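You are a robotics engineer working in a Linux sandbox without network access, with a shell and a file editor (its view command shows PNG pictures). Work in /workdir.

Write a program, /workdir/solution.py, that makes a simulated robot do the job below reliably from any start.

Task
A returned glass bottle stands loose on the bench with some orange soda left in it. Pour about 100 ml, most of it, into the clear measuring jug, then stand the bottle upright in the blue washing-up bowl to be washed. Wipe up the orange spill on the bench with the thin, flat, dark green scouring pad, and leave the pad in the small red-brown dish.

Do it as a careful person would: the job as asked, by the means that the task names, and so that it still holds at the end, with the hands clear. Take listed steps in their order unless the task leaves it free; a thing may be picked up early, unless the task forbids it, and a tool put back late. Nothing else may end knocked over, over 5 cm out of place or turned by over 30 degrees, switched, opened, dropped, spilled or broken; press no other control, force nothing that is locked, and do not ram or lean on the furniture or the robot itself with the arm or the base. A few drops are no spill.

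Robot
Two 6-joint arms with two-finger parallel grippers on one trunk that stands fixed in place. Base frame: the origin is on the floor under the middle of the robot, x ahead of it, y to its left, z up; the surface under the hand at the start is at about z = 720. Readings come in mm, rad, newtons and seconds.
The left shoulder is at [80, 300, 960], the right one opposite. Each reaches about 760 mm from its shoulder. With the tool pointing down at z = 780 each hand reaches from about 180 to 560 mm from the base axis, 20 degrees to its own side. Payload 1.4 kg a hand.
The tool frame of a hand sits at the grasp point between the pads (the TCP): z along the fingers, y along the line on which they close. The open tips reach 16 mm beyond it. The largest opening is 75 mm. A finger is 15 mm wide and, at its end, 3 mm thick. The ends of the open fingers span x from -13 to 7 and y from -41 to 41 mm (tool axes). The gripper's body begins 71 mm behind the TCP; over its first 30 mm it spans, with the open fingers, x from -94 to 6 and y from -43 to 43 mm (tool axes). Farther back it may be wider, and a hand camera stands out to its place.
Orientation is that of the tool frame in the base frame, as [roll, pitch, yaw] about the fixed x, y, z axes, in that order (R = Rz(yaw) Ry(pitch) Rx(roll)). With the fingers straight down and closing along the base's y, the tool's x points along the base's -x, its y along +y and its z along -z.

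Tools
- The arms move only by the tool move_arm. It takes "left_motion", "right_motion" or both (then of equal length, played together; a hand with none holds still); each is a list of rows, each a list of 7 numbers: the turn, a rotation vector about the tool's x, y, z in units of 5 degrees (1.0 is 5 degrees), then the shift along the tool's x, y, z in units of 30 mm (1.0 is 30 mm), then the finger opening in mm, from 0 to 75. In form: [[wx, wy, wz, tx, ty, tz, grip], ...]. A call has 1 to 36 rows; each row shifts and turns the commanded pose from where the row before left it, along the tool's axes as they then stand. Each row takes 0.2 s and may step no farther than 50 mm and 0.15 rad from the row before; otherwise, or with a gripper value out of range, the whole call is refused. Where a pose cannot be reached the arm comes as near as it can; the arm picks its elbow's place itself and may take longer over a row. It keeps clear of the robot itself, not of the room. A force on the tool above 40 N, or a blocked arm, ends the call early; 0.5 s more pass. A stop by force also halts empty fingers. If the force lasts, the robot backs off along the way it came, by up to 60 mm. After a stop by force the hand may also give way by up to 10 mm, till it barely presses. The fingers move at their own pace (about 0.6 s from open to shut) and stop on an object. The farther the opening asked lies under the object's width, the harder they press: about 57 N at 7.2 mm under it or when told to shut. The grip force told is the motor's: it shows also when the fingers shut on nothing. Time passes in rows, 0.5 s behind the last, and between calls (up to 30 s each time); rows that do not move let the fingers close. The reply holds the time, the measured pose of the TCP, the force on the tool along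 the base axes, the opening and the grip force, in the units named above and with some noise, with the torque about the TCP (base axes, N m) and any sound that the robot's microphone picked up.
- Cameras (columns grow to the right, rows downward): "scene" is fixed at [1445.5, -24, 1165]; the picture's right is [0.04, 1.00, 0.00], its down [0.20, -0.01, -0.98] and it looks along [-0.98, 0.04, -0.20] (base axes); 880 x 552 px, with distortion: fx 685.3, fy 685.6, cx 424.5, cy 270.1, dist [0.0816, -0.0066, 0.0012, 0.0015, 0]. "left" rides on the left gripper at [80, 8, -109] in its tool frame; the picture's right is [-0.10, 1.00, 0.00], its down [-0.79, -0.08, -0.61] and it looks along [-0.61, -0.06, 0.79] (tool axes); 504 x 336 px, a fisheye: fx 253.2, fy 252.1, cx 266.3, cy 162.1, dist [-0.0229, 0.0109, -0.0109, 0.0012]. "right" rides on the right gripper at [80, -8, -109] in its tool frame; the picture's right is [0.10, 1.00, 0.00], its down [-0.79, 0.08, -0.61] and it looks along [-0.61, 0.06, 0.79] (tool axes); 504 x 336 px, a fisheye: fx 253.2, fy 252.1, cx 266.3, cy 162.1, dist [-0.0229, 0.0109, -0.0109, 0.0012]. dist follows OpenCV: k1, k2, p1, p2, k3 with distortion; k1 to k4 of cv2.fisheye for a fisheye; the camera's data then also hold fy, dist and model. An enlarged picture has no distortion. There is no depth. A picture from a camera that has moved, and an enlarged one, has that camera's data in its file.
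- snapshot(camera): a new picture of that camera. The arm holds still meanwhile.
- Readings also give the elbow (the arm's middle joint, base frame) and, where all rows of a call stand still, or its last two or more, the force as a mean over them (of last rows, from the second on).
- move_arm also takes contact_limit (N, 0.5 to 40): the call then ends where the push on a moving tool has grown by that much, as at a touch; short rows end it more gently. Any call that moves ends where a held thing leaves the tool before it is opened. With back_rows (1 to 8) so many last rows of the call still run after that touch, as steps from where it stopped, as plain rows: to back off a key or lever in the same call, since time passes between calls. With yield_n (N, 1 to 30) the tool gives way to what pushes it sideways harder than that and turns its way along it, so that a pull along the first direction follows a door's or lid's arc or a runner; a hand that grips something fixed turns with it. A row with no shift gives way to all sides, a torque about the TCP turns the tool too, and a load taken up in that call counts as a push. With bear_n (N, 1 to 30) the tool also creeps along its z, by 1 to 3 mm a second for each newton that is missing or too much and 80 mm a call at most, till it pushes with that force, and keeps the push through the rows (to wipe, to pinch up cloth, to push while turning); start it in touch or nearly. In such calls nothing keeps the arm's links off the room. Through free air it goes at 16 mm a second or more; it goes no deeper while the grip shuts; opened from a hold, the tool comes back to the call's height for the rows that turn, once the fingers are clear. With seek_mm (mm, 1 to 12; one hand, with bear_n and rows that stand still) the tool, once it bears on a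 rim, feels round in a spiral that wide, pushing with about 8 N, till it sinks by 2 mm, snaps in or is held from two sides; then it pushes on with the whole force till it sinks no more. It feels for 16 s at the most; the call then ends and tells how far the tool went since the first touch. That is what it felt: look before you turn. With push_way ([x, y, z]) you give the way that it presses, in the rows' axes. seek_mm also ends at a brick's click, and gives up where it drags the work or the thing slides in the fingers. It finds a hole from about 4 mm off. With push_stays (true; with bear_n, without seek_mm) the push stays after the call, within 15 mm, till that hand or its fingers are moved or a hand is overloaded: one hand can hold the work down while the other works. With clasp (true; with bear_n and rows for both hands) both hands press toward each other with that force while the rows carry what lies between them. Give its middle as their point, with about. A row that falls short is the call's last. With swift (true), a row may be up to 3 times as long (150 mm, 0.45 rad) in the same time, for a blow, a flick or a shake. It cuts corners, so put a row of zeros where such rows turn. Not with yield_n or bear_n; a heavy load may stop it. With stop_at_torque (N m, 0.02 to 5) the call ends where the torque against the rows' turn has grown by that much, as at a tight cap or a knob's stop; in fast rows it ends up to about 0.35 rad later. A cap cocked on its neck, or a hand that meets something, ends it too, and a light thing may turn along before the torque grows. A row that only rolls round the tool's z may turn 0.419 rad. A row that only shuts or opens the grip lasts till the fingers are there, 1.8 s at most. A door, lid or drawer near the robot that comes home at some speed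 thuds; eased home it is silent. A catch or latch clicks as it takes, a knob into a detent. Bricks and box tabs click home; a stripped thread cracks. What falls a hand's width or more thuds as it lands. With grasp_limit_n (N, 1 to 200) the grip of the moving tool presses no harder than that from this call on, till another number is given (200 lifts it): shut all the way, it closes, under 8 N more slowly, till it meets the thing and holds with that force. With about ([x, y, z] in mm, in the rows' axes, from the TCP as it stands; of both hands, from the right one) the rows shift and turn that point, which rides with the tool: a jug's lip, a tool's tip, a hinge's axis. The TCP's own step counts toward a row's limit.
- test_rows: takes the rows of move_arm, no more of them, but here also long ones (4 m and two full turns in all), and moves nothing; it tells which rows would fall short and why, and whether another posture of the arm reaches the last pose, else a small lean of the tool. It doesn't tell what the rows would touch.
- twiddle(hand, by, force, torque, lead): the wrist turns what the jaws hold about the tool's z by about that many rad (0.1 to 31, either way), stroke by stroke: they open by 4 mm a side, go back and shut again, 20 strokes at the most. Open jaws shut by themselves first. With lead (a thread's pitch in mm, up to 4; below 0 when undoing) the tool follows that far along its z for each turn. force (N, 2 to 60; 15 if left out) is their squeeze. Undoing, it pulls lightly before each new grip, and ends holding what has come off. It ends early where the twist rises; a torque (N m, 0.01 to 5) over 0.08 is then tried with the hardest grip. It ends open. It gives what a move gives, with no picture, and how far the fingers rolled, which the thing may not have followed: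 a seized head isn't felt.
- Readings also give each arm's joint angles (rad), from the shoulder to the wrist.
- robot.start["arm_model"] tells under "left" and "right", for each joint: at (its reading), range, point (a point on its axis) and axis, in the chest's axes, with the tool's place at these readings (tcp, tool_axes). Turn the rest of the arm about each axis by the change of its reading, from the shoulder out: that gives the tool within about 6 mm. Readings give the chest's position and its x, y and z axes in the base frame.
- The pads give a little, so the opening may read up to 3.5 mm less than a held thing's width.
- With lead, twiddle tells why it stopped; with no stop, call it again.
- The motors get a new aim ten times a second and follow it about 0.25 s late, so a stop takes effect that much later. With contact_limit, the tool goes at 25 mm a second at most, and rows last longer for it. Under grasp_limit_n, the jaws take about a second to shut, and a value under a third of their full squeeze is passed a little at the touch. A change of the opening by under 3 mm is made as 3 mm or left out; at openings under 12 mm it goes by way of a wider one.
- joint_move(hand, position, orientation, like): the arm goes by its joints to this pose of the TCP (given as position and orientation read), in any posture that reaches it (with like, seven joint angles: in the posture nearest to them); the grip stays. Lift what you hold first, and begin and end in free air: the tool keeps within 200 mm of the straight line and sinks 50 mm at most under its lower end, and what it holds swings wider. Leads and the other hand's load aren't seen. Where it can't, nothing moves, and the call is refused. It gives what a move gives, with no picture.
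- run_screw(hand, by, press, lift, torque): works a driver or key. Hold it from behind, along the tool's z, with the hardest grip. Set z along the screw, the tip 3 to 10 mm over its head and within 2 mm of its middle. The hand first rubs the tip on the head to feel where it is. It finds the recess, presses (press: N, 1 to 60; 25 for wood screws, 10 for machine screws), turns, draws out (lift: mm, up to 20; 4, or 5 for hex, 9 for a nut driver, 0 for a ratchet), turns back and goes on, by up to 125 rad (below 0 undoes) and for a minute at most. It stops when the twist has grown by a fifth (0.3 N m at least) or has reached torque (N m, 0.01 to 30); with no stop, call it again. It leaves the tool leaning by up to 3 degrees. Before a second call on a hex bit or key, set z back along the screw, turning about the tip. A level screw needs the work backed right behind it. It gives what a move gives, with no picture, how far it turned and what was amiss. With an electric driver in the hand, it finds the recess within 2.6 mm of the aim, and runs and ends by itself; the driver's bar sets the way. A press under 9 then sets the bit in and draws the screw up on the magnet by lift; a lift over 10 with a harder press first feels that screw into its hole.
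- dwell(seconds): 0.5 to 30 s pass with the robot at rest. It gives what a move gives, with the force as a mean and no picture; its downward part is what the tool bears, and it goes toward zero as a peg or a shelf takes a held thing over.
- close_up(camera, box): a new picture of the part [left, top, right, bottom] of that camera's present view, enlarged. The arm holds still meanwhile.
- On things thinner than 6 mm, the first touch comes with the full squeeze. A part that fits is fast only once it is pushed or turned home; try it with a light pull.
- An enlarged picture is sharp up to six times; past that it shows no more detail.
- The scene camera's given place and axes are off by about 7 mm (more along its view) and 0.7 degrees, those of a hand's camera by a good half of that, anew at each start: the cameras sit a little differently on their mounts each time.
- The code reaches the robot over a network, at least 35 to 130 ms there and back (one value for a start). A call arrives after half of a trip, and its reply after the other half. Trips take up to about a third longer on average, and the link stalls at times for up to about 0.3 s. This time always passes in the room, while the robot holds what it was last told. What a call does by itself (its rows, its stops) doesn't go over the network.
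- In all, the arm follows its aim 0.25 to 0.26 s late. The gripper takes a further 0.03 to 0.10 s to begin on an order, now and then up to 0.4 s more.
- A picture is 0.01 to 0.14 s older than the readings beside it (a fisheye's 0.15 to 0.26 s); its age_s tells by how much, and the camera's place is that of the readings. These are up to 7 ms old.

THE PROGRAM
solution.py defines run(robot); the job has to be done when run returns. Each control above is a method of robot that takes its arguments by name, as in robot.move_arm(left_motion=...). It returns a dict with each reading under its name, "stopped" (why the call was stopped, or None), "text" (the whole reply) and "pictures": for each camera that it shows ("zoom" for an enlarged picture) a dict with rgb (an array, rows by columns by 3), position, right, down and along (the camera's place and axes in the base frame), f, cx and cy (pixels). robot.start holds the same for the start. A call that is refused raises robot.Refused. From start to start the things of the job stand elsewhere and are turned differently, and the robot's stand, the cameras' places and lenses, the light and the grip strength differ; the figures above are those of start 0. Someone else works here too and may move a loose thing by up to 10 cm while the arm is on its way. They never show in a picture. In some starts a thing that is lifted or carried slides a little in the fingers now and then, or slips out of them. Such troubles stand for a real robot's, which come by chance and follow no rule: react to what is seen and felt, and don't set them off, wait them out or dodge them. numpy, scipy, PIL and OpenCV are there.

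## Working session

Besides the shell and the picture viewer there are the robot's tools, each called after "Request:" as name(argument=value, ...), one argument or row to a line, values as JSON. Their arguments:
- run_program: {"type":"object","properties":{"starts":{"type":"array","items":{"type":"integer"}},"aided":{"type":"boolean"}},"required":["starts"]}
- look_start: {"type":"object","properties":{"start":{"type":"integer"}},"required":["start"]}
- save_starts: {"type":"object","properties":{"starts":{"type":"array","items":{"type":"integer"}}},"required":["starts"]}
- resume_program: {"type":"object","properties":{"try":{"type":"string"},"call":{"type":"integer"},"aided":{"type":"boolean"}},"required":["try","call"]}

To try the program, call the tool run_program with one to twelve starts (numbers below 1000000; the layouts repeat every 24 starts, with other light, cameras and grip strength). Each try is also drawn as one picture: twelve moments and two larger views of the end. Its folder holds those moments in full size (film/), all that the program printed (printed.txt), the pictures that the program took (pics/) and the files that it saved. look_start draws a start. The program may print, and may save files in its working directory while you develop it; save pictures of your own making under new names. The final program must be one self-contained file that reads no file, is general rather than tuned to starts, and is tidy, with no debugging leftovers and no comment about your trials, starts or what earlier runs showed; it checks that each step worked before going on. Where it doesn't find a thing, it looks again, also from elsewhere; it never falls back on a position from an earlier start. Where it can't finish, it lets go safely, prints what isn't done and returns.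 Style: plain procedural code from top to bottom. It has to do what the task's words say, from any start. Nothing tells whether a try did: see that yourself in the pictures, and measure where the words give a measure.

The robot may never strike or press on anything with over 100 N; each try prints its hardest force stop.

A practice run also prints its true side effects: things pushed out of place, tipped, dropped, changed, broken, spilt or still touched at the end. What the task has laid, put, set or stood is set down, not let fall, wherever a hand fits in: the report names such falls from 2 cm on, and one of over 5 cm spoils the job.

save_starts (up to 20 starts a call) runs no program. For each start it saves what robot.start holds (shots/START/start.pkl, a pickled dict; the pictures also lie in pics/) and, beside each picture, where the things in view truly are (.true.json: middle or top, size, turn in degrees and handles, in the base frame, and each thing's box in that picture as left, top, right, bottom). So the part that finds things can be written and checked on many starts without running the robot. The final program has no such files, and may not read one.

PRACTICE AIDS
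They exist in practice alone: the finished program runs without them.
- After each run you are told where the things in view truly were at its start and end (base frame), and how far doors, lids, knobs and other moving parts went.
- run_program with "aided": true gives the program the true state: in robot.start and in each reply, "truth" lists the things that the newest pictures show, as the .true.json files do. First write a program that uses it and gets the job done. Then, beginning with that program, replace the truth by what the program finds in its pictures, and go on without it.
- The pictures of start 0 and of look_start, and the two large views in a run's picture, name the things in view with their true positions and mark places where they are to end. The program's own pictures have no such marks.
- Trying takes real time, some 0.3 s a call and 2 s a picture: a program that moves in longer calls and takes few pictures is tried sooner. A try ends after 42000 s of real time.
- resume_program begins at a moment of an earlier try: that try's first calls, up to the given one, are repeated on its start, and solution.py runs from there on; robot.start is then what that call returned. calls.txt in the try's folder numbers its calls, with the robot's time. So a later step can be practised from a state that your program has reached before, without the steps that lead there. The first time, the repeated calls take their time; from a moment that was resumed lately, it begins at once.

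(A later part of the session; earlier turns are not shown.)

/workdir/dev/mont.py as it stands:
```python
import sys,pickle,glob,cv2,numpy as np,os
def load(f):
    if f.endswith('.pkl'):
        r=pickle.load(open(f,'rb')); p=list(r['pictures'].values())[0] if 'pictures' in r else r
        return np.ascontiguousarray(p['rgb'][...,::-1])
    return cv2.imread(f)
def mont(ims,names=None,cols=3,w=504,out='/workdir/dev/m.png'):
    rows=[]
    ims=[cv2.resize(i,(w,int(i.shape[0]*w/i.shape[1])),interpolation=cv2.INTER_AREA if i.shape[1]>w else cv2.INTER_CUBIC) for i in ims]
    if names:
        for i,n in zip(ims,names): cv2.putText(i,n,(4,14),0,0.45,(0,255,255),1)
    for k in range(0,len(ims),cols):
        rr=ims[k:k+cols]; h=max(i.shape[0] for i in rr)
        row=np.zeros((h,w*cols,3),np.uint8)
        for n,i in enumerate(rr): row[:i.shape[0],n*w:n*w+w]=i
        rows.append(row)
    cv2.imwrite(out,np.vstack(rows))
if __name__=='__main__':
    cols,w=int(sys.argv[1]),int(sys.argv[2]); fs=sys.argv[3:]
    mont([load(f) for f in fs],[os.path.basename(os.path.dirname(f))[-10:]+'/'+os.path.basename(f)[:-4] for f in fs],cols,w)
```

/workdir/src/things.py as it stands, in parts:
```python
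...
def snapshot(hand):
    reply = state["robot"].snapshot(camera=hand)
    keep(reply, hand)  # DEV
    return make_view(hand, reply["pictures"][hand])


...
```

Request:
run_program(
  starts=[5016,5017,5018,5019,5020,5021],
)

```text
start 5016: the program ran to its end; ended at 241 s after 147 calls; force stops 0; side effects: none; picture: runs/031_start5016/film.png
truly, at the start (base frame, mm): spare bottle middle [519.0, 163.0, 834.0], turned -36.0 degrees; measuring jug middle [675.0, -39.0, 792.0], turned -45.0 degrees; washing up bowl middle [771.0, 205.0, 795.0], turned -45.0 degrees; scouring pad middle [654.0, -210.0, 723.0], its own corners [[679.0, -134.0, 723.0], [579.0, -209.0, 723.0], [627.0, -283.0, 725.0], [727.0, -208.0, 723.0]], 100% lying open; soap dish middle [460.0, -299.0, 735.0], turned 141.0 degrees; clean bottle middle [353.0, -490.0, 842.0], turned 83.0 degrees; clean bottle middle [290.0, -524.0, 842.0], turned -36.0 degrees; clean bottle middle [385.0, -553.0, 842.0], turned 111.0 degrees; marble opener middle [223.0, -463.0, 729.0], turned -176.0 degrees; clean bottle middle [324.0, -585.0, 842.0], turned -13.0 degrees; clean bottle middle [419.0, -614.0, 842.0], turned 124.0 degrees; clean bottle middle [358.0, -647.0, 842.0], turned -57.0 degrees; clean bottle middle [295.0, -679.0, 842.0], turned -65.0 degrees; clean bottle crate middle [343.0, -694.0, 895.0], turned -61.0 degrees
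truly, at the end (base frame, mm): spare bottle middle [682.0, 212.0, 838.0], turned -29.0 degrees; measuring jug middle [675.0, -39.0, 792.0], turned -45.0 degrees; washing up bowl middle [771.0, 205.0, 795.0], turned -45.0 degrees; scouring pad middle [462.0, -302.0, 733.0], its own corners [[516.0, -301.0, 740.0], [454.0, -278.0, 727.0], [402.0, -288.0, 732.0], [484.0, -362.0, 747.0]], 69% lying open; soap dish middle [460.0, -299.0, 735.0], turned 141.0 degrees; clean bottle middle [353.0, -490.0, 842.0], turned 83.0 degrees; clean bottle middle [290.0, -524.0, 842.0], turned -36.0 degrees; clean bottle middle [385.0, -553.0, 842.0], turned 111.0 degrees; marble opener middle [223.0, -463.0, 729.0], turned -176.0 degrees; clean bottle middle [324.0, -585.0, 842.0], turned -13.0 degrees; clean bottle middle [419.0, -614.0, 842.0], turned 124.0 degrees
The jug holds 101 ml.
The job is done.

start 5017: the program ran to its end; ended at 374 s after 251 calls; force stops 0; side effects: loose bottle broken; spilled 57 ml or g; something was spilt; picture: runs/031_start5017/film.png
truly, at the start (base frame, mm): spare bottle middle [474.0, 231.0, 834.0], turned -23.0 degrees; measuring jug middle [710.0, 67.0, 792.0], turned -45.0 degrees; washing up bowl middle [806.0, 311.0, 795.0], turned -45.0 degrees; scouring pad middle [689.0, -104.0, 723.0], its own corners [[714.0, -28.0, 723.0], [614.0, -103.0, 723.0], [663.0, -177.0, 725.0], [762.0, -102.0, 723.0]], 100% lying open; soap dish middle [409.0, -170.0, 735.0], turned 61.0 degrees; clean bottle middle [388.0, -384.0, 842.0], turned 83.0 degrees; clean bottle middle [421.0, -447.0, 842.0], turned 111.0 degrees; clean bottle middle [325.0, -418.0, 842.0], turned -36.0 degrees; clean bottle middle [454.0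, -508.0, 842.0], turned 124.0 degrees; clean bottle middle [359.0, -479.0, 842.0], turned -13.0 degrees; clean bottle middle [394.0, -541.0, 842.0], turned -57.0 degrees; clean bottle middle [487.0, -566.0, 842.0], turned 122.0 degrees; marble opener middle [258.0, -357.0, 729.0], turned -176.0 degrees; clean bottle crate middle [379.0, -588.0, 895.0], turned -61.0 degrees; clean bottle middle [331.0, -573.0, 842.0], turned -65.0 degrees; clean bottle middle [521.0, -628.0, 842.0], turned 99.0 degrees
truly, at the end (base frame, mm): spare bottle middle [-10365.0, -21243.0, -60098.0], turned 100.0 degrees; measuring jug middle [710.0, 67.0, 792.0], turned -45.0 degrees; washing up bowl middle [806.0, 311.0, 795.0], turned -45.0 degrees; scouring pad middle [689.0, -104.0, 723.0], its own corners [[714.0, -28.0, 723.0], [614.0, -103.0, 723.0], [663.0, -177.0, 725.0], [762.0, -102.0, 723.0]], 100% lying open; soap dish middle [409.0, -170.0, 735.0], turned 61.0 degrees; clean bottle middle [388.0, -384.0, 842.0], turned 83.0 degrees; clean bottle middle [325.0, -418.0, 842.0], turned -36.0 degrees; clean bottle middle [421.0, -447.0, 842.0], turned 111.0 degrees; clean bottle middle [359.0, -479.0, 842.0], turned -13.0 degrees; clean bottle middle [454.0, -508.0, 842.0], turned 124.0 degrees; marble opener middle [258.0, -357.0, 729.0], turned -176.0 degrees; clean bottle middle [394.0, -541.0, 842.0], turned -57.0 degrees; clean bottle middle [331.0, -573.0, 842.0], turned -65.0 degrees; clean bottle crate middle [379.0, -588.0, 895.0], turned -61.0 degrees
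Trouble in pour_soda: the left arm stopped: stopped in row 10 (left hand): the held thing left the tool; the commanded pose is now the measured one.
Trouble in pour_soda: the left arm stopped: stopped in row 10 (left hand): the held thing left the tool; the commanded pose is now the measured one.
Trouble in pour_soda: the left arm stopped: stopped in row 10 (left hand): the held thing left the tool; the commanded pose is now the measured one.
The jug holds 95 ml.
Trouble in put_bottle_in_bowl: the left arm stopped: stopped in row 10 (left hand): the held thing left the tool; the commanded pose is now the measured one.
Trouble in put_bottle_in_bowl: the left arm stopped: stopped in row 10 (left hand): the held thing left the tool; the commanded pose is now the measured one.
Trouble in put_bottle_in_bowl: the bottle is nowhere to be seen.
Trouble in put_bottle_in_bowl: the bottle is nowhere to be seen.
Trouble in put_bottle_in_bowl: the bottle is nowhere to be seen.
Trouble in put_bottle_in_bowl: the bottle is nowhere to be seen.
Trouble in put_bottle_in_bowl: the bottle is nowhere to be seen.
Not done: put the bottle in the bowl; have the bottle stand upright there; wipe up the spill; leave the pad in the dish.

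start 5018: the program ran to its end; ended at 229 s after 143 calls; force stops 0; side effects: none; picture: runs/031_start5018/film.png
truly, at the start (base frame, mm): spare bottle middle [494.0, 117.0, 834.0], turned -132.0 degrees; measuring jug middle [676.0, -73.0, 792.0], turned 43.0 degrees; washing up bowl middle [806.0, 170.0, 795.0], turned -45.0 degrees; scouring pad middle [689.0, -245.0, 723.0], its own corners [[714.0, -169.0, 723.0], [614.0, -245.0, 723.0], [663.0, -319.0, 725.0], [762.0, -244.0, 723.0]], 100% lying open; soap dish middle [408.0, -301.0, 735.0], turned 146.0 degrees; clean bottle middle [388.0, -526.0, 842.0], turned 83.0 degrees; clean bottle middle [325.0, -559.0, 842.0], turned -36.0 degrees; marble opener middle [258.0, -498.0, 729.0], turned -176.0 degrees; clean bottle middle [421.0, -588.0, 842.0], turned 111.0 degrees; clean bottle middle [359.0, -620.0, 842.0], turned -13.0 degrees; clean bottle middle [454.0, -649.0, 842.0], turned 124.0 degrees; clean bottle middle [394.0, -682.0, 842.0], turned -57.0 degrees; clean bottle middle [487.0, -708.0, 842.0], turned 122.0 degrees; clean bottle middle [331.0, -714.0, 842.0], turned -65.0 degrees; clean bottle crate middle [379.0, -729.0, 895.0], turned -61.0 degrees; clean bottle middle [425.0, -743.0, 842.0], turned -14.0 degrees
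truly, at the end (base frame, mm): spare bottle middle [717.0, 176.0, 838.0], turned -120.0 degrees; measuring jug middle [676.0, -73.0, 792.0], turned 43.0 degrees; washing up bowl middle [806.0, 170.0, 795.0], turned -45.0 degrees; scouring pad middle [401.0, -310.0, 733.0], its own corners [[465.0, -308.0, 736.0], [380.0, -252.0, 727.0], [357.0, -289.0, 727.0], [418.0, -366.0, 756.0]], 67% lying open; soap dish middle [404.0, -302.0, 735.0], turned 145.0 degrees; clean bottle middle [388.0, -526.0, 842.0], turned 83.0 degrees; clean bottle middle [325.0, -559.0, 842.0], turned -36.0 degrees; clean bottle middle [421.0, -588.0, 842.0], turned 111.0 degrees; marble opener middle [258.0, -498.0, 729.0], turned -176.0 degrees; clean bottle middle [359.0, -620.0, 842.0], turned -13.0 degrees
The jug holds 97 ml.
The job is done.

start 5019: the program ran to its end; ended at 217 s after 141 calls; force stops 0; side effects: none; picture: runs/031_start5019/film.png
truly, at the start (base frame, mm): spare bottle middle [401.0, 91.0, 834.0], turned 43.0 degrees; measuring jug middle [591.0, -40.0, 792.0], turned 148.0 degrees; washing up bowl middle [771.0, 205.0, 795.0], turned -45.0 degrees; scouring pad middle [654.0, -210.0, 723.0], its own corners [[679.0, -134.0, 723.0], [579.0, -209.0, 723.0], [627.0, -283.0, 725.0], [727.0, -208.0, 723.0]], 100% lying open; soap dish middle [470.0, -327.0, 735.0], turned 93.0 degrees; clean bottle middle [353.0, -490.0, 842.0], turned 83.0 degrees; clean bottle middle [290.0, -524.0, 842.0], turned -36.0 degrees; clean bottle middle [385.0, -553.0, 842.0], turned 111.0 degrees; marble opener middle [223.0, -463.0, 729.0], turned -176.0 degrees; clean bottle middle [324.0, -585.0, 842.0], turned -13.0 degrees; clean bottle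 middle [419.0, -614.0, 842.0], turned 124.0 degrees; clean bottle middle [358.0, -647.0, 842.0], turned -57.0 degrees; clean bottle middle [295.0, -679.0, 842.0], turned -65.0 degrees; clean bottle crate middle [343.0, -694.0, 895.0], turned -61.0 degrees
truly, at the end (base frame, mm): spare bottle middle [681.0, 207.0, 838.0], turned 66.0 degrees; measuring jug middle [591.0, -40.0, 792.0], turned 148.0 degrees; washing up bowl middle [771.0, 205.0, 795.0], turned -45.0 degrees; scouring pad middle [456.0, -326.0, 736.0], its own corners [[470.0, -340.0, 727.0], [491.0, -278.0, 727.0], [440.0, -280.0, 727.0], [436.0, -357.0, 726.0]], 52% lying open; soap dish middle [466.0, -328.0, 735.0], turned 92.0 degrees; clean bottle middle [353.0, -490.0, 842.0], turned 83.0 degrees; clean bottle middle [290.0, -524.0, 842.0], turned -36.0 degrees; clean bottle middle [385.0, -553.0, 842.0], turned 111.0 degrees; marble opener middle [223.0, -463.0, 729.0], turned -176.0 degrees; clean bottle middle [324.0, -585.0, 842.0], turned -13.0 degrees; clean bottle middle [419.0, -614.0, 842.0], turned 124.0 degrees
The jug holds 95 ml.
The job is done.

start 5020: the program ran to its end; ended at 230 s after 148 calls; force stops 0; side effects: none; picture: runs/031_start5020/film.png
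truly, at the start (base frame, mm): spare bottle middle [544.0, 131.0, 834.0], turned 78.0 degrees; measuring jug middle [617.0, -28.0, 792.0], turned 41.0 degrees; washing up bowl middle [771.0, 205.0, 795.0], turned -45.0 degrees; scouring pad middle [654.0, -210.0, 723.0], its own corners [[679.0, -134.0, 723.0], [579.0, -209.0, 723.0], [627.0, -283.0, 725.0], [727.0, -208.0, 723.0]], 100% lying open; soap dish middle [404.0, -296.0, 735.0], turned 38.0 degrees; clean bottle middle [353.0, -490.0, 842.0], turned 83.0 degrees; clean bottle middle [290.0, -524.0, 842.0], turned -36.0 degrees; clean bottle middle [385.0, -553.0, 842.0], turned 111.0 degrees; marble opener middle [223.0, -463.0, 729.0], turned -176.0 degrees; clean bottle middle [324.0, -585.0, 842.0], turned -13.0 degrees; clean bottle middle [419.0, -614.0, 842.0], turned 124.0 degrees; clean bottle middle [358.0, -647.0, 842.0], turned -57.0 degrees; clean bottle middle [452.0, -673.0, 842.0], turned 122.0 degrees; clean bottle crate middle [343.0, -694.0, 895.0], turned -61.0 degrees; clean bottle middle [390.0, -707.0, 842.0], turned -14.0 degrees; clean bottle middle [329.0, -740.0, 842.0], turned -26.0 degrees
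truly, at the end (base frame, mm): spare bottle middle [681.0, 215.0, 838.0], turned 90.0 degrees; measuring jug middle [617.0, -28.0, 792.0], turned 41.0 degrees; washing up bowl middle [771.0, 205.0, 795.0], turned -45.0 degrees; scouring pad middle [411.0, -291.0, 734.0], its own corners [[435.0, -238.0, 741.0], [376.0, -288.0, 726.0], [367.0, -320.0, 727.0], [458.0, -285.0, 727.0]], 58% lying open; soap dish middle [404.0, -296.0, 735.0], turned 38.0 degrees; clean bottle middle [353.0, -490.0, 842.0], turned 83.0 degrees; clean bottle middle [290.0, -524.0, 842.0], turned -36.0 degrees; clean bottle middle [385.0, -553.0, 842.0], turned 111.0 degrees; marble opener middle [223.0, -463.0, 729.0], turned -176.0 degrees; clean bottle middle [324.0, -585.0, 842.0], turned -13.0 degrees; clean bottle middle [419.0, -614.0, 842.0], turned 124.0 degrees
The jug holds 99 ml.
The job is done.

start 5021: the program ran to its end; ended at 237 s after 144 calls; force stops 0; side effects: none; picture: runs/031_start5021/film.png
truly, at the start (base frame, mm): spare bottle middle [438.0, 140.0, 834.0], turned 35.0 degrees; measuring jug middle [615.0, -25.0, 792.0], turned 133.0 degrees; washing up bowl middle [771.0, 205.0, 795.0], turned -45.0 degrees; scouring pad middle [654.0, -210.0, 723.0], its own corners [[679.0, -134.0, 723.0], [579.0, -209.0, 723.0], [627.0, -283.0, 725.0], [727.0, -208.0, 723.0]], 100% lying open; soap dish middle [337.0, -232.0, 735.0], turned -7.0 degrees; clean bottle middle [353.0, -490.0, 842.0], turned 83.0 degrees; clean bottle middle [290.0, -524.0, 842.0], turned -36.0 degrees; clean bottle middle [385.0, -553.0, 842.0], turned 111.0 degrees; marble opener middle [223.0, -463.0, 729.0], turned -176.0 degrees; clean bottle middle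 [324.0, -585.0, 842.0], turned -13.0 degrees; clean bottle middle [419.0, -614.0, 842.0], turned 124.0 degrees; clean bottle middle [358.0, -647.0, 842.0], turned -57.0 degrees; clean bottle middle [452.0, -673.0, 842.0], turned 122.0 degrees; clean bottle middle [295.0, -679.0, 842.0], turned -65.0 degrees; clean bottle crate middle [343.0, -694.0, 895.0], turned -61.0 degrees; clean bottle middle [390.0, -707.0, 842.0], turned -14.0 degrees
truly, at the end (base frame, mm): spare bottle middle [681.0, 217.0, 838.0], turned 51.0 degrees; measuring jug middle [615.0, -25.0, 792.0], turned 133.0 degrees; washing up bowl middle [771.0, 205.0, 795.0], turned -45.0 degrees; scouring pad middle [345.0, -234.0, 738.0], its own corners [[368.0, -204.0, 727.0], [322.0, -196.0, 730.0], [296.0, -233.0, 727.0], [392.0, -273.0, 750.0]], 47% lying open; soap dish middle [337.0, -232.0, 735.0], turned -7.0 degrees; clean bottle middle [353.0, -490.0, 842.0], turned 83.0 degrees; clean bottle middle [290.0, -524.0, 842.0], turned -36.0 degrees; clean bottle middle [385.0, -553.0, 842.0], turned 111.0 degrees; marble opener middle [223.0, -463.0, 729.0], turned -176.0 degrees; clean bottle middle [324.0, -585.0, 842.0], turned -13.0 degrees; clean bottle middle [419.0, -614.0, 842.0], turned 124.0 degrees
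The jug holds 109 ml.
The job is done.
```

```bash
cd /workdir && ls runs/031_start5017 runs/031_start5017/film && ls runs/031_start5017/pics | grep png | tr '\n' ' ' && cut -c1-220 runs/031_start5017/calls.txt | sed -n 1,75p
```

```text
runs/031_start5017:
calls.txt
film
film.png
pics
printed.txt
solution.py

runs/031_start5017/film:
00_0s.png
01_27s.png
02_45s.png
03_69s.png
04_86s.png
05_110s.png
06_132s.png
07_168s.png
08_200s.png
09_255s.png
10_302s.png
11_374s.png
000_left.png 000_right.png 000_scene.png 001_left.png 004_left.png 007_left.png 009_left.png 010_right.png 014_right.png 016_right.png 018_right.png 022_left.png 025_left.png 041_left.png 044_left.png 062_left.png 064_left.png 082_left.png 084_left.png 097_right.png 101_right.png 104_right.png 105_zoom.png 107_zoom.png 110_zoom.png 112_zoom.png 114_zoom.png 116_zoom.png 118_zoom.png 120_zoom.png 122_zoom.png 125_zoom.png 127_zoom.png 129_zoom.png 131_zoom.png 133_zoom.png 136_zoom.png 139_zoom.png 157_left.png 159_left.png 176_left.png 179_left.png 192_left.png 196_left.png 198_left.png 200_left.png 202_left.png 204_left.png 207_left.png 215_left.png 217_left.png 220_left.png 222_left.png 224_left.png 226_left.png 235_left.png 237_left.png 239_left.png 242_left.png 244_left.png 246_left.png 255_left.png 257_left.png 259_left.png 261_left.png 263_left.png 266_left.png 274_left.png 276_left.png 278_left.png 281_left.png 283_left.png 285_left.png 1 0.1 s snapshot
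2 2.1 s move_arm
3 4.5 s move_arm
4 4.5 s snapshot
5 6.4 s move_arm
6 6.4 s snapshot
7 8.2 s move_arm
8 8.3 s snapshot
9 8.4 s snapshot
10 9.4 s move_arm
11 11.8 s move_arm
12 11.9 s snapshot
13 14.9 s move_arm
14 15.0 s snapshot
15 16.6 s move_arm
16 16.7 s snapshot
17 22.1 s move_arm
18 24.3 s move_arm
19 24.4 s snapshot
20 27.2 s move_arm
21 27.3 s snapshot
22 28.6 s move_arm
23 29.6 s move_arm
24 30.6 s move_arm
25 32.8 s move_arm
26 34.4 s move_arm
27 37.6 s move_arm
28 39.4 s move_arm
29 41.6 s move_arm
30 43.0 s move_arm
31 44.6 s move_arm
32 46.2 s move_arm
33 48.8 s move_arm
34 48.9 s snapshot
35 51.8 s move_arm
36 51.9 s snapshot
37 53.2 s move_arm
38 54.2 s move_arm
39 55.4 s move_arm
40 57.6 s move_arm
41 58.6 s move_arm
42 60.2 s move_arm
43 63.5 s move_arm
44 65.1 s move_arm
45 67.3 s move_arm
46 68.7 s move_arm
47 70.3 s move_arm
48 71.9 s move_arm
49 74.5 s move_arm
50 74.5 s snapshot
51 77.3 s move_arm
52 77.4 s snapshot
53 78.7 s move_arm
54 79.7 s move_arm
55 80.7 s move_arm
56 82.9 s move_arm
57 83.9 s move_arm
58 85.5 s move_arm
59 88.3 s move_arm
60 89.9 s move_arm
61 92.1 s move_arm
62 93.5 s move_arm
63 95.0 s move_arm
64 96.7 s move_arm
65 99.2 s move_arm
66 99.3 s snapshot
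67 102.2 s move_arm
68 102.2 s snapshot
69 103.5 s move_arm
70 104.5 s move_arm
71 105.5 s move_arm
72 107.7 s move_arm
73 108.7 s move_arm
74 110.4 s move_arm
75 113.0 s move_arm
```

View /workdir/runs/031_start5017/film.png

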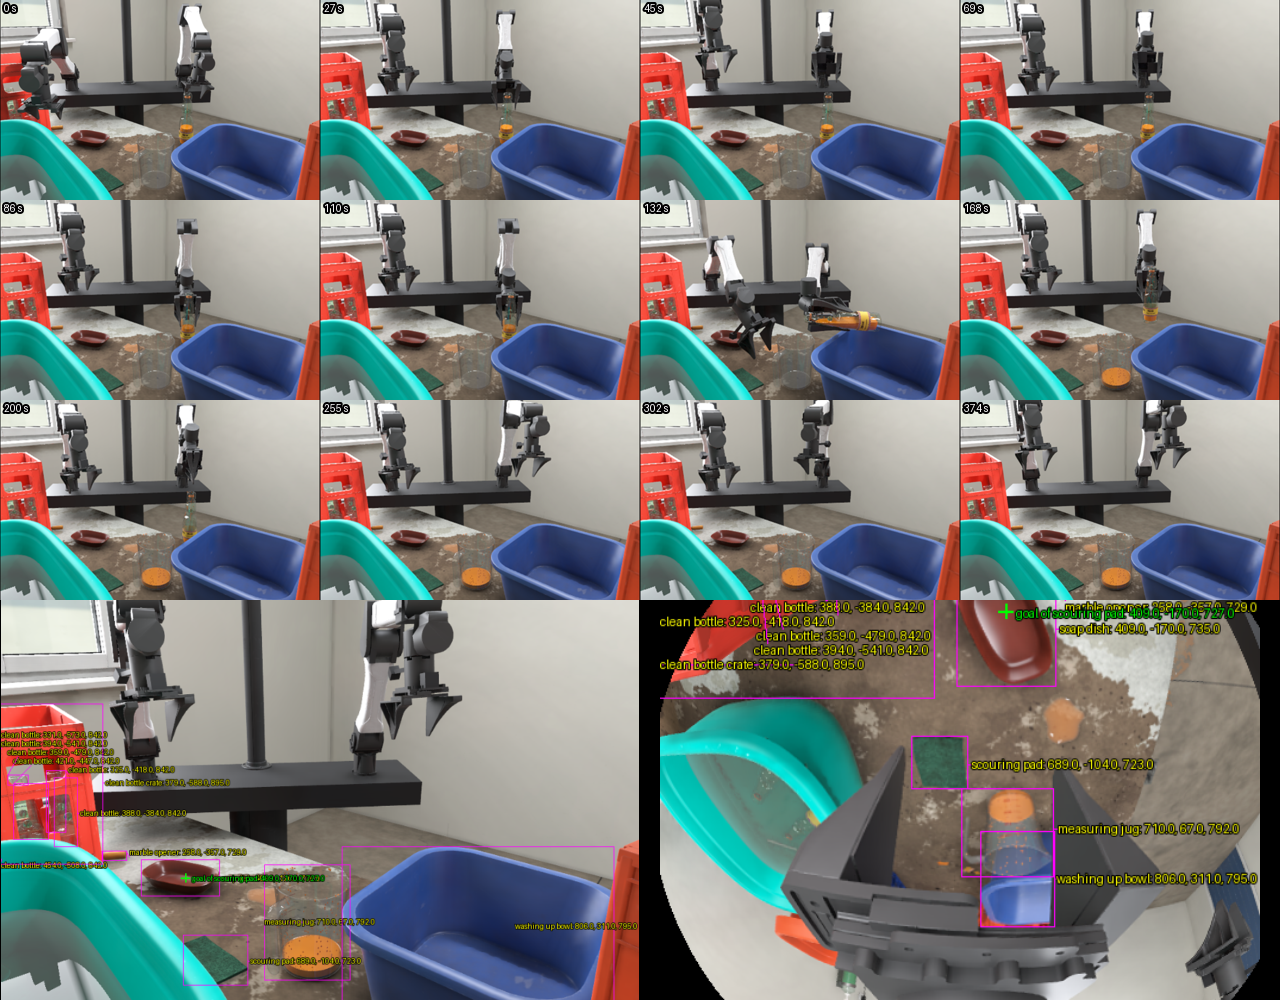

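```bash
cd /workdir && sed -n 128,185p runs/031_start5017/calls.txt | tr '\n' ';'; P=runs/031_start5017/pics; python3 dev/mont.py 3 500 $P/025_left.png $P/044_left.png $P/064_left.png $P/084_left.png $P/157_left.png $P/159_left.png $P/176_left.png $P/179_left.png $P/192_left.png; cat src/devtools.py; cat exp.sh; cat sum.sh; ls; ls dev
```

```text
128 181.2 s move_arm;129 182.4 s move_arm;130 184.6 s move_arm;131 184.7 s snapshot;132 186.8 s move_arm;133 186.8 s snapshot;134 188.3 s move_arm;135 189.3 s move_arm;136 190.3 s move_arm;137 193.3 s move_arm;138 194.3 s move_arm;139 195.4 s move_arm;140 197.2 s move_arm;141 200.2 s move_arm;142 202.0 s move_arm;143 203.6 s move_arm;144 205.0 s move_arm;145 206.6 s move_arm;146 208.2 s move_arm;147 210.4 s move_arm;148 210.5 s snapshot;149 212.6 s move_arm;150 212.7 s snapshot;151 214.1 s move_arm;152 217.3 s move_arm;153 218.3 s move_arm;154 220.1 s move_arm;155 223.0 s move_arm;156 225.0 s move_arm;157 226.6 s move_arm;158 228.0 s move_arm;159 229.6 s move_arm;160 231.2 s move_arm;161 233.4 s move_arm;162 233.5 s snapshot;163 235.6 s move_arm;164 238.0 s move_arm;165 238.1 s snapshot;166 240.4 s move_arm;167 240.5 s snapshot;168 242.9 s move_arm;169 242.9 s snapshot;170 246.1 s move_arm;171 246.2 s snapshot;172 249.7 s move_arm;173 249.8 s snapshot;174 254.6 s move_arm;175 254.7 s snapshot;176 256.5 s move_arm;177 258.1 s move_arm;178 259.5 s move_arm;179 261.1 s move_arm;180 262.8 s move_arm;181 264.4 s move_arm;182 265.1 s move_arm;183 265.2 s snapshot;184 267.5 s move_arm;185 267.6 s snapshot;import pickle, sys
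np.set_printoptions(precision=2,suppress=True,linewidth=190)
_D={'n':0,'log':[]}
def dlog(*a):
    with open('dev.txt','a') as f: print(*a,file=f)
def tr(name,r=None):
    for t in (r or state['reply']).get('truth',[]):
        if t['name']==name: return t
def brief(t):
    if t is None: return ''
    return f"{t['centre']} tilt {t.get('tilt')} yaw {t.get('yaw')} {t.get('own_corners','')} {t.get('lies_open','')}"
def log_move(hand,r):
    R,p=tool_pose(hand); Rg,pg=state[hand]['goal']
    extra=[l[:220] for l in r['text'].split('\n') if not any(l.startswith(a) for a in ('left_','right_','time','chest','left joints','right joints','truth'))]
    dq=read_joints(hand)-inverse(hand,*state[hand]['sent'],read_joints(hand))[0]
    f=lambda v,n=0:' '.join(f'{x:.{n}f}' for x in v)
    extra=[e for e in extra if not e.startswith('stops so far')]
    dlog(f"t={r['time']} {hand[0]} p={f(p)} err={f(p-pg)} / {f(np.degrees(turn_between(Rg,R)),1)} j4={dq[3]:.3f} q3={read_joints(hand)[2]:.2f} F={f(r[hand+'_ft_force'])} w={r[hand+'_grip_width']}",extra or '',brief(tr(_D.get('watch','spare bottle'),r)))
def keep(r,name):
    _D['n']+=1
    pickle.dump({**state['reply'],**r,'errors':{h:state[h]['error'] for h in('left','right')},'balance':{h:state[h]['balance'] for h in('left','right')}},open(f"v{_D['n']:03d}_{name}.pkl",'wb'))
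    dlog(f"   pic v{_D['n']:03d}_{name}")
    return r
def snap(cam,name=''): return keep(state['robot'].snapshot(camera=cam),cam+name)
def zoom(cam,box,name=''): return keep(state['robot'].close_up(camera=cam,box=[int(b) for b in box]),'z'+cam+name)
def truth(name): return tr(name,state['robot'].start)
def jug_axis(t):
    a=np.radians(t['yaw']); return np.r_[np.array(t['centre'][:2])-18.5*np.array([np.cos(a),np.sin(a)]),720.]
def zoom_scene(P,half,name=''):
    u,v=project(state['robot'].start['pictures']['scene'],P)
    u=np.clip(u,half*1.6,880-half*1.6); v=np.clip(v,half,552-half)
    return zoom('scene',[u-half*1.6,v-half,u+half*1.6,v+half],name)
TRUE={'bottle':'spare bottle','jug':'measuring jug','bowl':'washing up bowl','pad':'scouring pad','crumpled pad':'scouring pad','dish':'soap dish'}
def log_find(name,pose,rating):
    t=tr(TRUE[name]); tp=None if t is None else (jug_axis(t)[:2] if name=='jug' else np.array(t['centre'][:2]))
    dlog('   find',name,pose,round(rating,2),'' if tp is None else f"true {tp} {t.get('yaw')}")
def dev_bottle(tag):
    t=tr('spare bottle')
    if t is None: return
    R,p=tool_pose('left'); dlog('   BOTTLE',tag,t['centre'],'tilt',t['tilt'],'foot/top',t['foot_top_z'],'in tool',R.T@(np.array(t['centre'])-p))
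DEV_SHIFT=0
def dev_survey():
    rng=np.random.default_rng(int(abs(state['robot'].start['left_position'][0]*1000+state['robot'].start['right_position'][1]*77)))
    for n in ('bottle','jug','bowl','pad','dish'):
        if DEV_SHIFT and state['places'][n] is not None:
            d=DEV_SHIFT*heading(rng.uniform(0,360)); state['places'][n]=state['places'][n]+d; dlog('   SHIFT',n,d)
    s=state['places']['spill']; dlog('spill',None if s is None else (len(s)*4,s.mean(0)))
def dev_pour(tag):
    if not DEV_PICS: return
    snapshot('left')
    if tag=='ready': zoom_scene(at_height(state['places']['jug'],850)+[0,60,0],130,'_'+tag)
def dev_spill(spill):
    if not DEV_PICS: return
    u,v=project(snapshot('left'),spill.mean(0)); v=max(v,60); zoom('left',[u-60,v-60,u+60,v+60],'_spill')
def dev_pad(tag):
    t=tr('scouring pad'); d=tr('soap dish')
    if t and d: dlog('   PAD',tag,t['centre'],t.get('top_z'),t.get('lies_open'),'dish',d['centre'],d['yaw'])
    if DEV_PICS: snapshot('left')
DEV_DROP=[]
def dev_drop(k):
    if k in DEV_DROP:
        DEV_DROP.remove(k); dlog('   DROP',k)
        for g in (OPEN,OPEN,0): state['reply']=state['robot'].move_arm(right_motion=[[0,0,0,0,0,0,g]]*4)
#!/bin/bash
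# dev build: exp.sh DRY(0/1) PICS(0/1) steps...
cd /workdir; d=$1; p=$2; shift 2
(cat src/head.py src/devtools.py; echo "DEV_DRY=$d; DEV_PICS=$p; DEV_STEPS='$*'.split()"; cat src/arm.py src/camera.py src/things.py src/job.py) > solution.py; python3 -m py_compile solution.py; python3 -m pyflakes solution.py 2>/dev/null | head
#!/bin/bash
# sum.sh runNumber : one short block per start
for d in /workdir/runs/$1_*; do echo "== $(basename $d): $(tr '\n' ' ' < $d/printed.txt | cut -c1-400)"
python3 - $d <<'PY'
import sys,re,numpy as np
L=open(sys.argv[1]+'/dev.txt').read().split('\n'); out=[]; pour=[]; lows={}
for l in L:
    s=l.split()
    if not s: continue
    if s[0]=='pour': pour.append(s[2])
    elif s[0]=='calm': pour.append(f'[{s[1]}:{s[2]}]')
    elif s[0]=='find':
        m=re.match(r'\s*find (.*?) (\[.*?\]|None) ([\d.]+) ?(?:true (\[.*?\]))?',l); n=m[1]
        if m[2]=='None': out.append(f'{n}:None'); continue
        lows[n]=min(lows.get(n,1),float(m[3]))
        if m[4]:
            e=np.hypot(*(np.array(m[2][1:-1].split(),float)[:2]-np.array(m[4][1:-1].split(),float)))
            if e>20: out.append(f'{n} off {e:.0f}')
    elif s[0] in('seal',): out.append(f'seal {float(s[1]):.3f}')
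    elif s[0]=='wet': out.append(f'wet {s[1]}/{float(s[2]):.2f}')
    elif s[0]=='pad': out.append('padw '+s[2])
    elif s[0]=='in': out.append('in '+' '.join(f'{float(x):.2f}' for x in s[2:]))
    elif s[0]=='TROUBLE': out.append('TROUBLE')
    elif s[0]=='BOTTLE' and s[1] in('ready','on','over'):
        m=re.search(r'tilt (\d+) foot/top \[(\d+).*in tool \[(.*)\]',l); out.append(f"{s[1][0]}{s[2][0] if s[2][0]!='[' else ''} t{m[1]} z{m[2]} ("+','.join(f'{float(x):.0f}' for x in m[3].split())+')')
    elif s[0]=='look' and int(s[2])<2: out.append(f'look {s[1]} {s[2]}!')
j4=max(abs(float(x)) for x in re.findall(r'j4=(-?[\d.]+)','\n'.join(L)))
F=max(np.linalg.norm(np.array(x.split(),float)) for x in re.findall(r'F=(-?\d+ -?\d+ -?\d+)','\n'.join(L)))
while len(pour)>1 and pour[0]==pour[1]=='0': pour.pop(0)
print('  ',' '.join(pour)); print('  ','; '.join(out)); print('   low',' '.join(f'{k}:{v}' for k,v in lows.items()),f'j4 {j4} F {F:.0f}')
PY
done
__pycache__
brief.sh
dev
exp.sh
final.py
final_v1.py
last.sh
pics
runs
shots
solution.py
src
start0
sum.sh
__pycache__
base.py
c1.py
c10.py
c11.py
c12.py
c13.py
c14.py
c15.py
c16.py
c17.py
c18.py
c2.py
c20.py
c21.py
c3.py
c4.py
c5.py
c6.py
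c7.py
c8.py
c9.py
e1.py
e2.py
e3.py
e4.py
e5.py
e6.py
e7.py
e8.py
ev.py
free0.pkl
free1.pkl
free14.pkl
free23.pkl
free3.pkl
free8.pkl
k1.py
k5.py
k6.py
kin.py
lag.py
lib.py
m.png
m_hand0.png
m_hand1.png
m_scene0.png
m_scene1.png
marks.py
match0.pkl
match1.pkl
match14.pkl
match23.pkl
match3.pkl
match8.pkl
mont.py
mv.py
reg.py
reg_after.txt
reg_before.txt
shapedata.pkl
sp.py
t1.py
t2.py
t3.py
tab.py
true0.pkl
true1.pkl
true14.pkl
true23.pkl
true3.pkl
true8.pkl
w1.py
w2.py
w3.py
w4.py
```

View /workdir/dev/m.png

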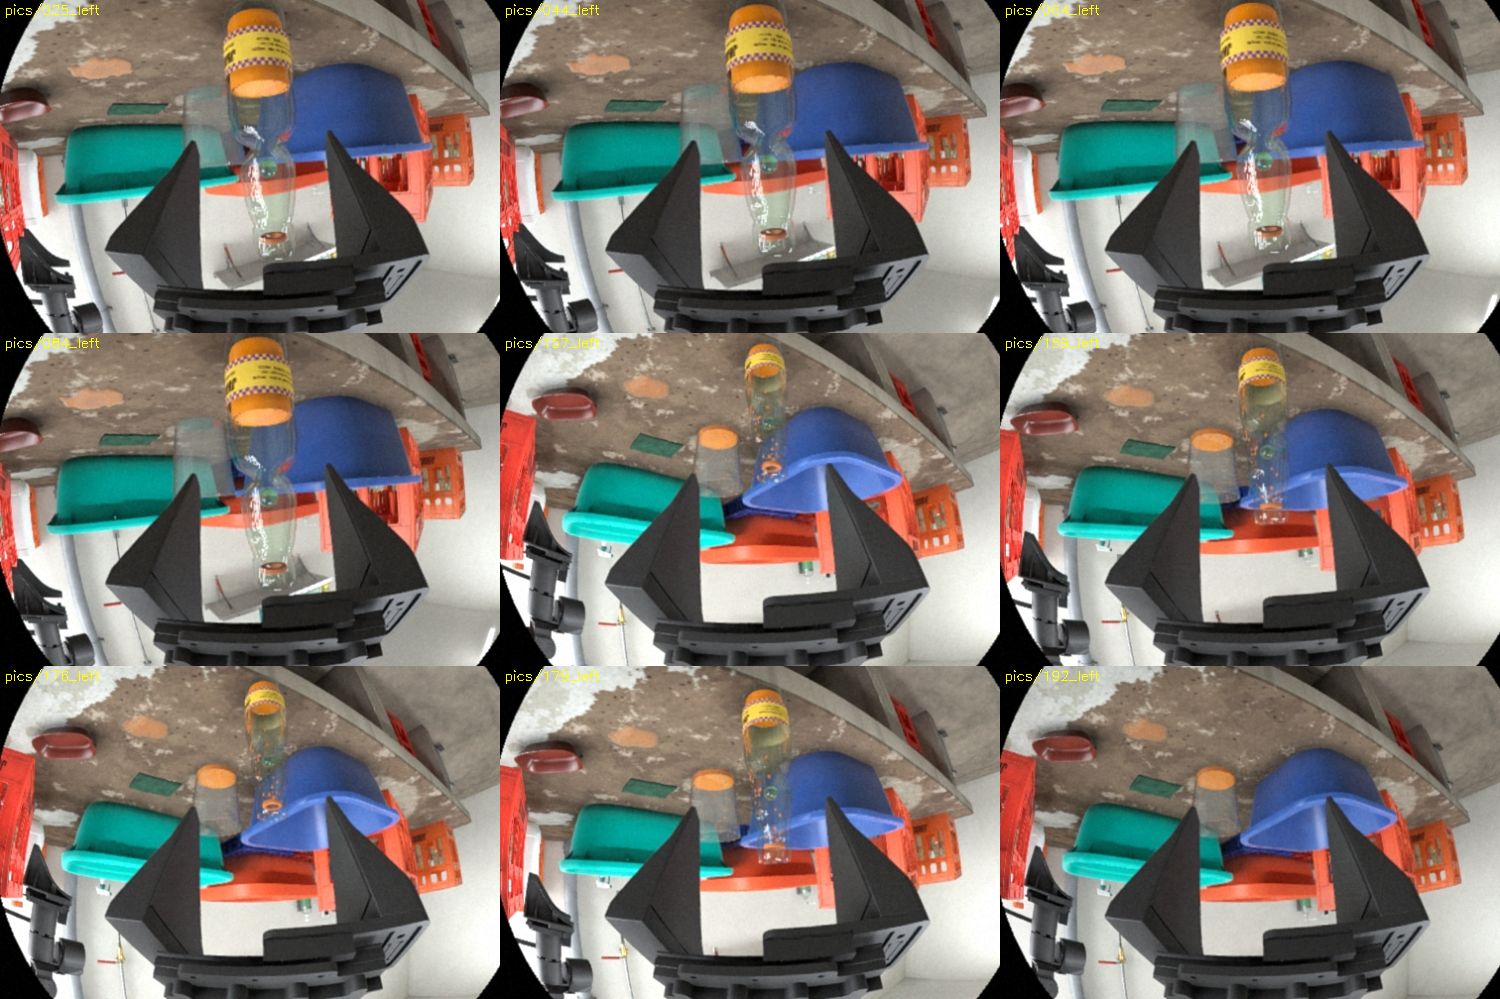

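```bash
cd /workdir; echo; grep -l "left the tool\|slipped" runs/*/dev.txt | tr '\n' ' '; echo; for f in $(grep -l "left the tool\|slipped" runs/02[5-9]*/dev.txt runs/030*/dev.txt| head -6); do echo "== $f"; grep -B3 -A3 "the held thing left the tool;.*tilt\|w=.*left the tool" $f | grep -v TROUBLE | cut -c1-260 | head -16; done
```

```text
runs/017_start2/dev.txt runs/019_start1/dev.txt runs/022_start111/dev.txt runs/023_start142/dev.txt runs/027_start149/dev.txt runs/028_start164/dev.txt runs/028_start171/dev.txt runs/029_start195/dev.txt 
== runs/027_start149/dev.txt
t=131.0 l p=435 138 906 err=-4 1 -2 / 0.1 0.8 0.0 j4=0.015 q3=2.38 F=-4 1 0 w=75.0  [436.0, 140.0, 834.0] tilt 0 yaw 40.0  
t=132.0 l p=440 137 908 err=1 0 0 / -0.1 -0.3 0.0 j4=0.011 q3=2.37 F=-6 1 0 w=75.0  [436.0, 140.0, 834.0] tilt 0 yaw 40.0  
t=133.9 l p=440 137 909 err=1 -0 1 / -0.0 -0.4 0.1 j4=0.010 q3=2.37 F=-1 1 1 w=38.4  [436.0, 139.0, 834.0] tilt 0 yaw 40.0  
t=137.0 l p=459 130 995 err=20 -7 27 / -2.7 -6.3 0.2 j4=-0.008 q3=2.20 F=-1 0 1 w=0.0 ['stopped in row 10 (left hand): the held thing left the tool; the commanded pose is now the measured one'] [434.0, 143.0, 834.0] tilt 0 yaw 41.0  
t=138.9 l p=459 130 995 err=0 0 0 / 0.0 0.0 0.0 j4=0.001 q3=2.20 F=-1 -0 1 w=74.8  [434.0, 143.0, 834.0] tilt 0 yaw 41.0  
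t=140.5 l p=406 153 1031 err=4 -1 3 / -0.2 -0.6 -0.0 j4=-0.010 q3=2.27 F=2 -0 1 w=74.8  [434.0, 143.0, 834.0] tilt 0 yaw 41.0  
== runs/028_start164/dev.txt
t=35.7 l p=522 128 806 err=-5 2 -6 / 0.3 0.6 0.1 j4=0.003 q3=2.24 F=-3 1 2 w=74.9  [525.0, 128.0, 834.0] tilt 0 yaw 117.0  
t=36.7 l p=527 125 812 err=1 -1 -0 / -0.0 -0.1 0.0 j4=-0.000 q3=2.22 F=-3 1 2 w=74.9  [525.0, 128.0, 834.0] tilt 0 yaw 117.0  
t=38.2 l p=528 125 812 err=1 -0 -0 / -0.1 -0.2 0.0 j4=-0.000 q3=2.22 F=-4 1 2 w=56.6  [525.0, 128.0, 834.0] tilt 0 yaw 117.0  
t=41.0 l p=551 116 917 err=24 -9 45 / -3.3 -9.2 -0.1 j4=-0.004 q3=2.18 F=1 -0 -0 w=32.9 ['stopped in row 10 (left hand): the held thing left the tool; the commanded pose is now the measured one'] [531.0, 126.0, 834.0] tilt 0 yaw 122.0  
t=42.8 l p=550 116 917 err=-0 0 -0 / -0.0 0.0 0.0 j4=-0.002 q3=2.18 F=-0 0 1 w=74.4  [530.0, 126.0, 834.0] tilt 0 yaw 122.0  
t=44.9 l p=485 140 983 err=-1 -0 -7 / 0.2 0.7 -0.1 j4=-0.011 q3=2.38 F=-1 2 -4 w=74.4  [530.0, 126.0, 834.0] tilt 0 yaw 122.0  
== runs/028_start171/dev.txt
t=99.4 l p=402 90 908 err=-3 1 -0 / 0.2 0.5 0.1 j4=0.014 q3=2.38 F=-3 0 2 w=74.7  [404.0, 88.0, 834.0] tilt 0 yaw 42.0  
t=100.4 l p=406 88 908 err=0 -1 0 / -0.1 -0.2 0.0 j4=0.009 q3=2.38 F=-2 1 0 w=74.7  [404.0, 88.0, 834.0] tilt 0 yaw 42.0  
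t=102.2 l p=406 88 908 err=1 -1 0 / -0.1 -0.2 0.0 j4=0.009 q3=2.38 F=-3 1 -1 w=38.1  [403.0, 87.0, 834.0] tilt 1 yaw 42.0  
t=105.2 l p=425 79 994 err=19 -10 26 / -4.0 -6.3 0.1 j4=-0.022 q3=2.21 F=-0 -0 0 w=0.0 ['stopped in row 10 (left hand): the held thing left the tool; the commanded pose is now the measured one'] [396.0, 94.0, 834.0] tilt 0 yaw 42.0  
t=107.3 l p=425 79 994 err=0 0 -0 / 0.0 0.0 0.0 j4=-0.001 q3=2.21 F=0 -1 1 w=75.0  [395.0, 94.0, 834.0] tilt 0 yaw 42.0  
t=108.9 l p=373 112 1029 err=1 1 3 / -0.2 -0.3 0.2 j4=-0.001 q3=2.29 F=2 -2 2 w=75.0  [395.0, 94.0, 834.0] tilt 0 yaw 42.0  
== runs/029_start195/dev.txt
t=29.1 l p=400 92 812 err=-2 1 -0 / 0.0 0.4 0.2 j4=0.005 q3=2.70 F=-2 2 5 w=74.9  [401.0, 91.0, 834.0] tilt 0 yaw 43.0  
t=30.1 l p=403 90 812 err=-0 -1 -0 / -0.2 -0.1 -0.2 j4=-0.003 q3=2.69 F=-1 0 3 w=74.9  [401.0, 91.0, 834.0] tilt 0 yaw 43.0  
t=31.6 l p=405 91 813 err=2 1 1 / -0.0 -0.5 0.2 j4=-0.005 q3=2.69 F=-3 1 2 w=55.8  [399.0, 89.0, 834.0] tilt 1 yaw 42.0  
t=33.9 l p=420 80 891 err=17 -10 19 / -4.1 -6.6 0.0 j4=-0.071 q3=2.66 F=2 -0 -0 w=38.0 ['stopped in row 10 (left hand): the held thing left the tool; the commanded pose is now the measured one'] [394.0, 92.0, 835.0] tilt 1 yaw 40.0  
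t=35.5 l p=420 80 891 err=0 0 -0 / 0.1 0.1 -0.0 j4=0.001 q3=2.66 F=-0 -1 -0 w=74.9  [396.0, 90.0, 834.0] tilt 0 yaw 40.0  
t=37.9 l p=362 116 986 err=0 1 -4 / 0.2 0.3 -0.0 j4=-0.008 q3=2.70 F=4 -1 -2 w=74.9  [396.0, 90.0, 834.0] tilt 0 yaw 40.0  
--
t=146.9 l p=401 86 907 err=-6 2 -1 / 0.1 0.5 0.2 j4=0.024 q3=2.46 F=-2 3 1 w=74.6  [405.0, 84.0, 834.0] tilt 0 yaw 40.0  
t=147.9 l p=408 83 908 err=1 -1 0 / -0.1 -0.2 0.2 j4=0.018 q3=2.44 F=-3 2 0 w=74.6  [405.0, 84.0, 834.0] tilt 0 yaw 40.0  
t=149.5 l p=409 83 910 err=2 -1 2 / -0.4 -0.6 0.2 j4=0.009 q3=2.44 F=-3 1 -0 w=38.3  [404.0, 82.0, 834.0] tilt 1 yaw 40.0  
t=152.4 l p=425 74 994 err=18 -10 26 / -3.6 -5.8 0.2 j4=-0.002 q3=2.28 F=0 0 1 w=0.0 ['stopped in row 10 (left hand): the held thing left the tool; the commanded pose is now the measured one'] [400.0, 89.0, 834.0] tilt 0 yaw 38.0  
t=154.2 l p=424 73 994 err=-0 -0 0 / 0.0 0.0 -0.1 j4=0.001 q3=2.28 F=0 -0 -0 w=74.9  [400.0, 89.0, 834.0] tilt 0 yaw 38.0  
t=155.9 l p=373 105 1026 err=3 -2 3 / -0.2 -0.5 0.0 j4=-0.008 q3=2.36 F=4 -2 2 w=74.9  [400.0, 89.0, 834.0] tilt 0 yaw 38.0  
--
t=172.1 l p=405 89 911 err=2 -0 3 / -0.4 -0.4 -0.1 j4=-0.010 q3=2.46 F=-4 0 0 w=74.9  [400.0, 89.0, 834.0] tilt 0 yaw 38.0  
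t=173.0 l p=403 88 910 err=1 -0 2 / -0.0 -0.2 -0.0 j4=-0.009 q3=2.46 F=-0 -0 1 w=74.9  [400.0, 89.0, 834.0] tilt 0 yaw 38.0  
```

```bash
cd /workdir && sed -n 1,60p src/job.py | grep -n "" | sed -n 1,5p; grep -n "def take_bottle" -A45 src/job.py
```

```text
1:
2:
3:# --------------------------------------------------------------- the bottle
4:
5:def take_bottle(stations, pitch, height, widths, weight):
5:def take_bottle(stations, pitch, height, widths, weight):
6-    """Grip the standing bottle at this height and lift it a little."""
7-    bottle = close_in("bottle", stations)
8-    settle("left")
9-    R, p = first_in_reach("left", [aim("left", bottle, pitch + more, 0, height) for more in (0, 3, -5)])
10-    move("left", [(R, p)], step=12)
11-    settle("left")
12-    move("left", [], grip=0, rest=4)
13-    require(widths[0] < opening("left") < widths[1], "the fingers missed the bottle")
14-    R_held, p_held = tool_pose("left")
15-    state["left"]["load"] = (placed(BOTTLE_SHAPE, at_height(p_held, 0)) - p_held) @ R_held
16-    state["hold"] = dict(pitch=np.degrees(np.arcsin(-R[2, 2])), height=p_held[2] - BENCH, home=p_held)
17-    move("left", [(R, p + 60 * UP)], step=12, force=-weight * UP, ramp=5)
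18-    if opening("left") < widths[0]:
19-        state["left"]["load"] = None
20-        raise RuntimeError("the bottle slipped out")
21-    dev_bottle("lifted")  # DEV
22-
23-
24-def bottle_at(place, height, back=0, lean=0):
25-    """The hand's pose that holds the bottle upright with its foot so high above a place on the bench."""
26-    return aim("left", place, state["hold"]["pitch"] + lean, back, state["hold"]["height"] + height)
27-
28-
29-def stand_bottle(place, floor):
30-    """Lower the bottle till the floor bears it, let go and draw the hand back."""
31-    move("left", [bottle_at(place, floor + 25)], step=15)
32-    settle("left")
33-    dev_bottle("over floor")  # DEV
34-    R, p = bottle_at(place, floor)
35-    move("left", [(R, p - 3 * UP)], step=6)
36-    move("left", [], force=0.5 * UP, ramp=5, rest=2)
37-    dev_bottle("on floor")  # DEV
38-    reached = tool_pose("left")[1]
39-    require(-20 < reached[2] - p[2] < 40 and apart(reached, p) < 30, "the bottle doesn't stand on the floor")
40-    move("left", [], grip=OPEN, force=np.zeros(3), ramp=1, rest=3)
41-    state["left"]["load"], state["places"]["bottle"] = None, at_height(reached, 0)
42-    dev_bottle("let go")  # DEV
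43-    move("left", [(R, p - 75 * R[:, 2])], step=12)
44-    state["left"]["trim"] = np.zeros(6)
45-
46-
47-def way_to_pour(jug):
48-    """Poses that tip the bottle to the right till its mouth is over the jug and no soda runs yet."""
49-    upright = pointing(0, state["hold"]["pitch"])
50-    tipped = turn(heading(0) * np.radians(80))
```

```bash
cd /workdir && cat > solution.py <<'E'
def show(tag, r):
    b=[t for t in r.get('truth',[]) if t['name']=='spare bottle']
    b=b[0] if b else {}
    print(tag, r.get('time'), r.get('left_position'), r.get('left_orientation'), 'w',r.get('left_grip_width'),'f',r.get('left_finger_force'),'F',r.get('left_ft_force'), '|', b.get('centre'), 'tilt', b.get('tilt'), b.get('foot_top_z'))
def run(robot):
    show('start', robot.start)
    print(robot.start['text'][-500:])
    r=robot.snapshot(camera='left'); show('snap', r)
    r=robot.snapshot(camera='scene'); show('snap', r)
    for k in range(3):
        r=robot.dwell(seconds=0.5); r=robot.snapshot(camera='scene'); show('dwell', r)
E
```

```text
(no output)
```

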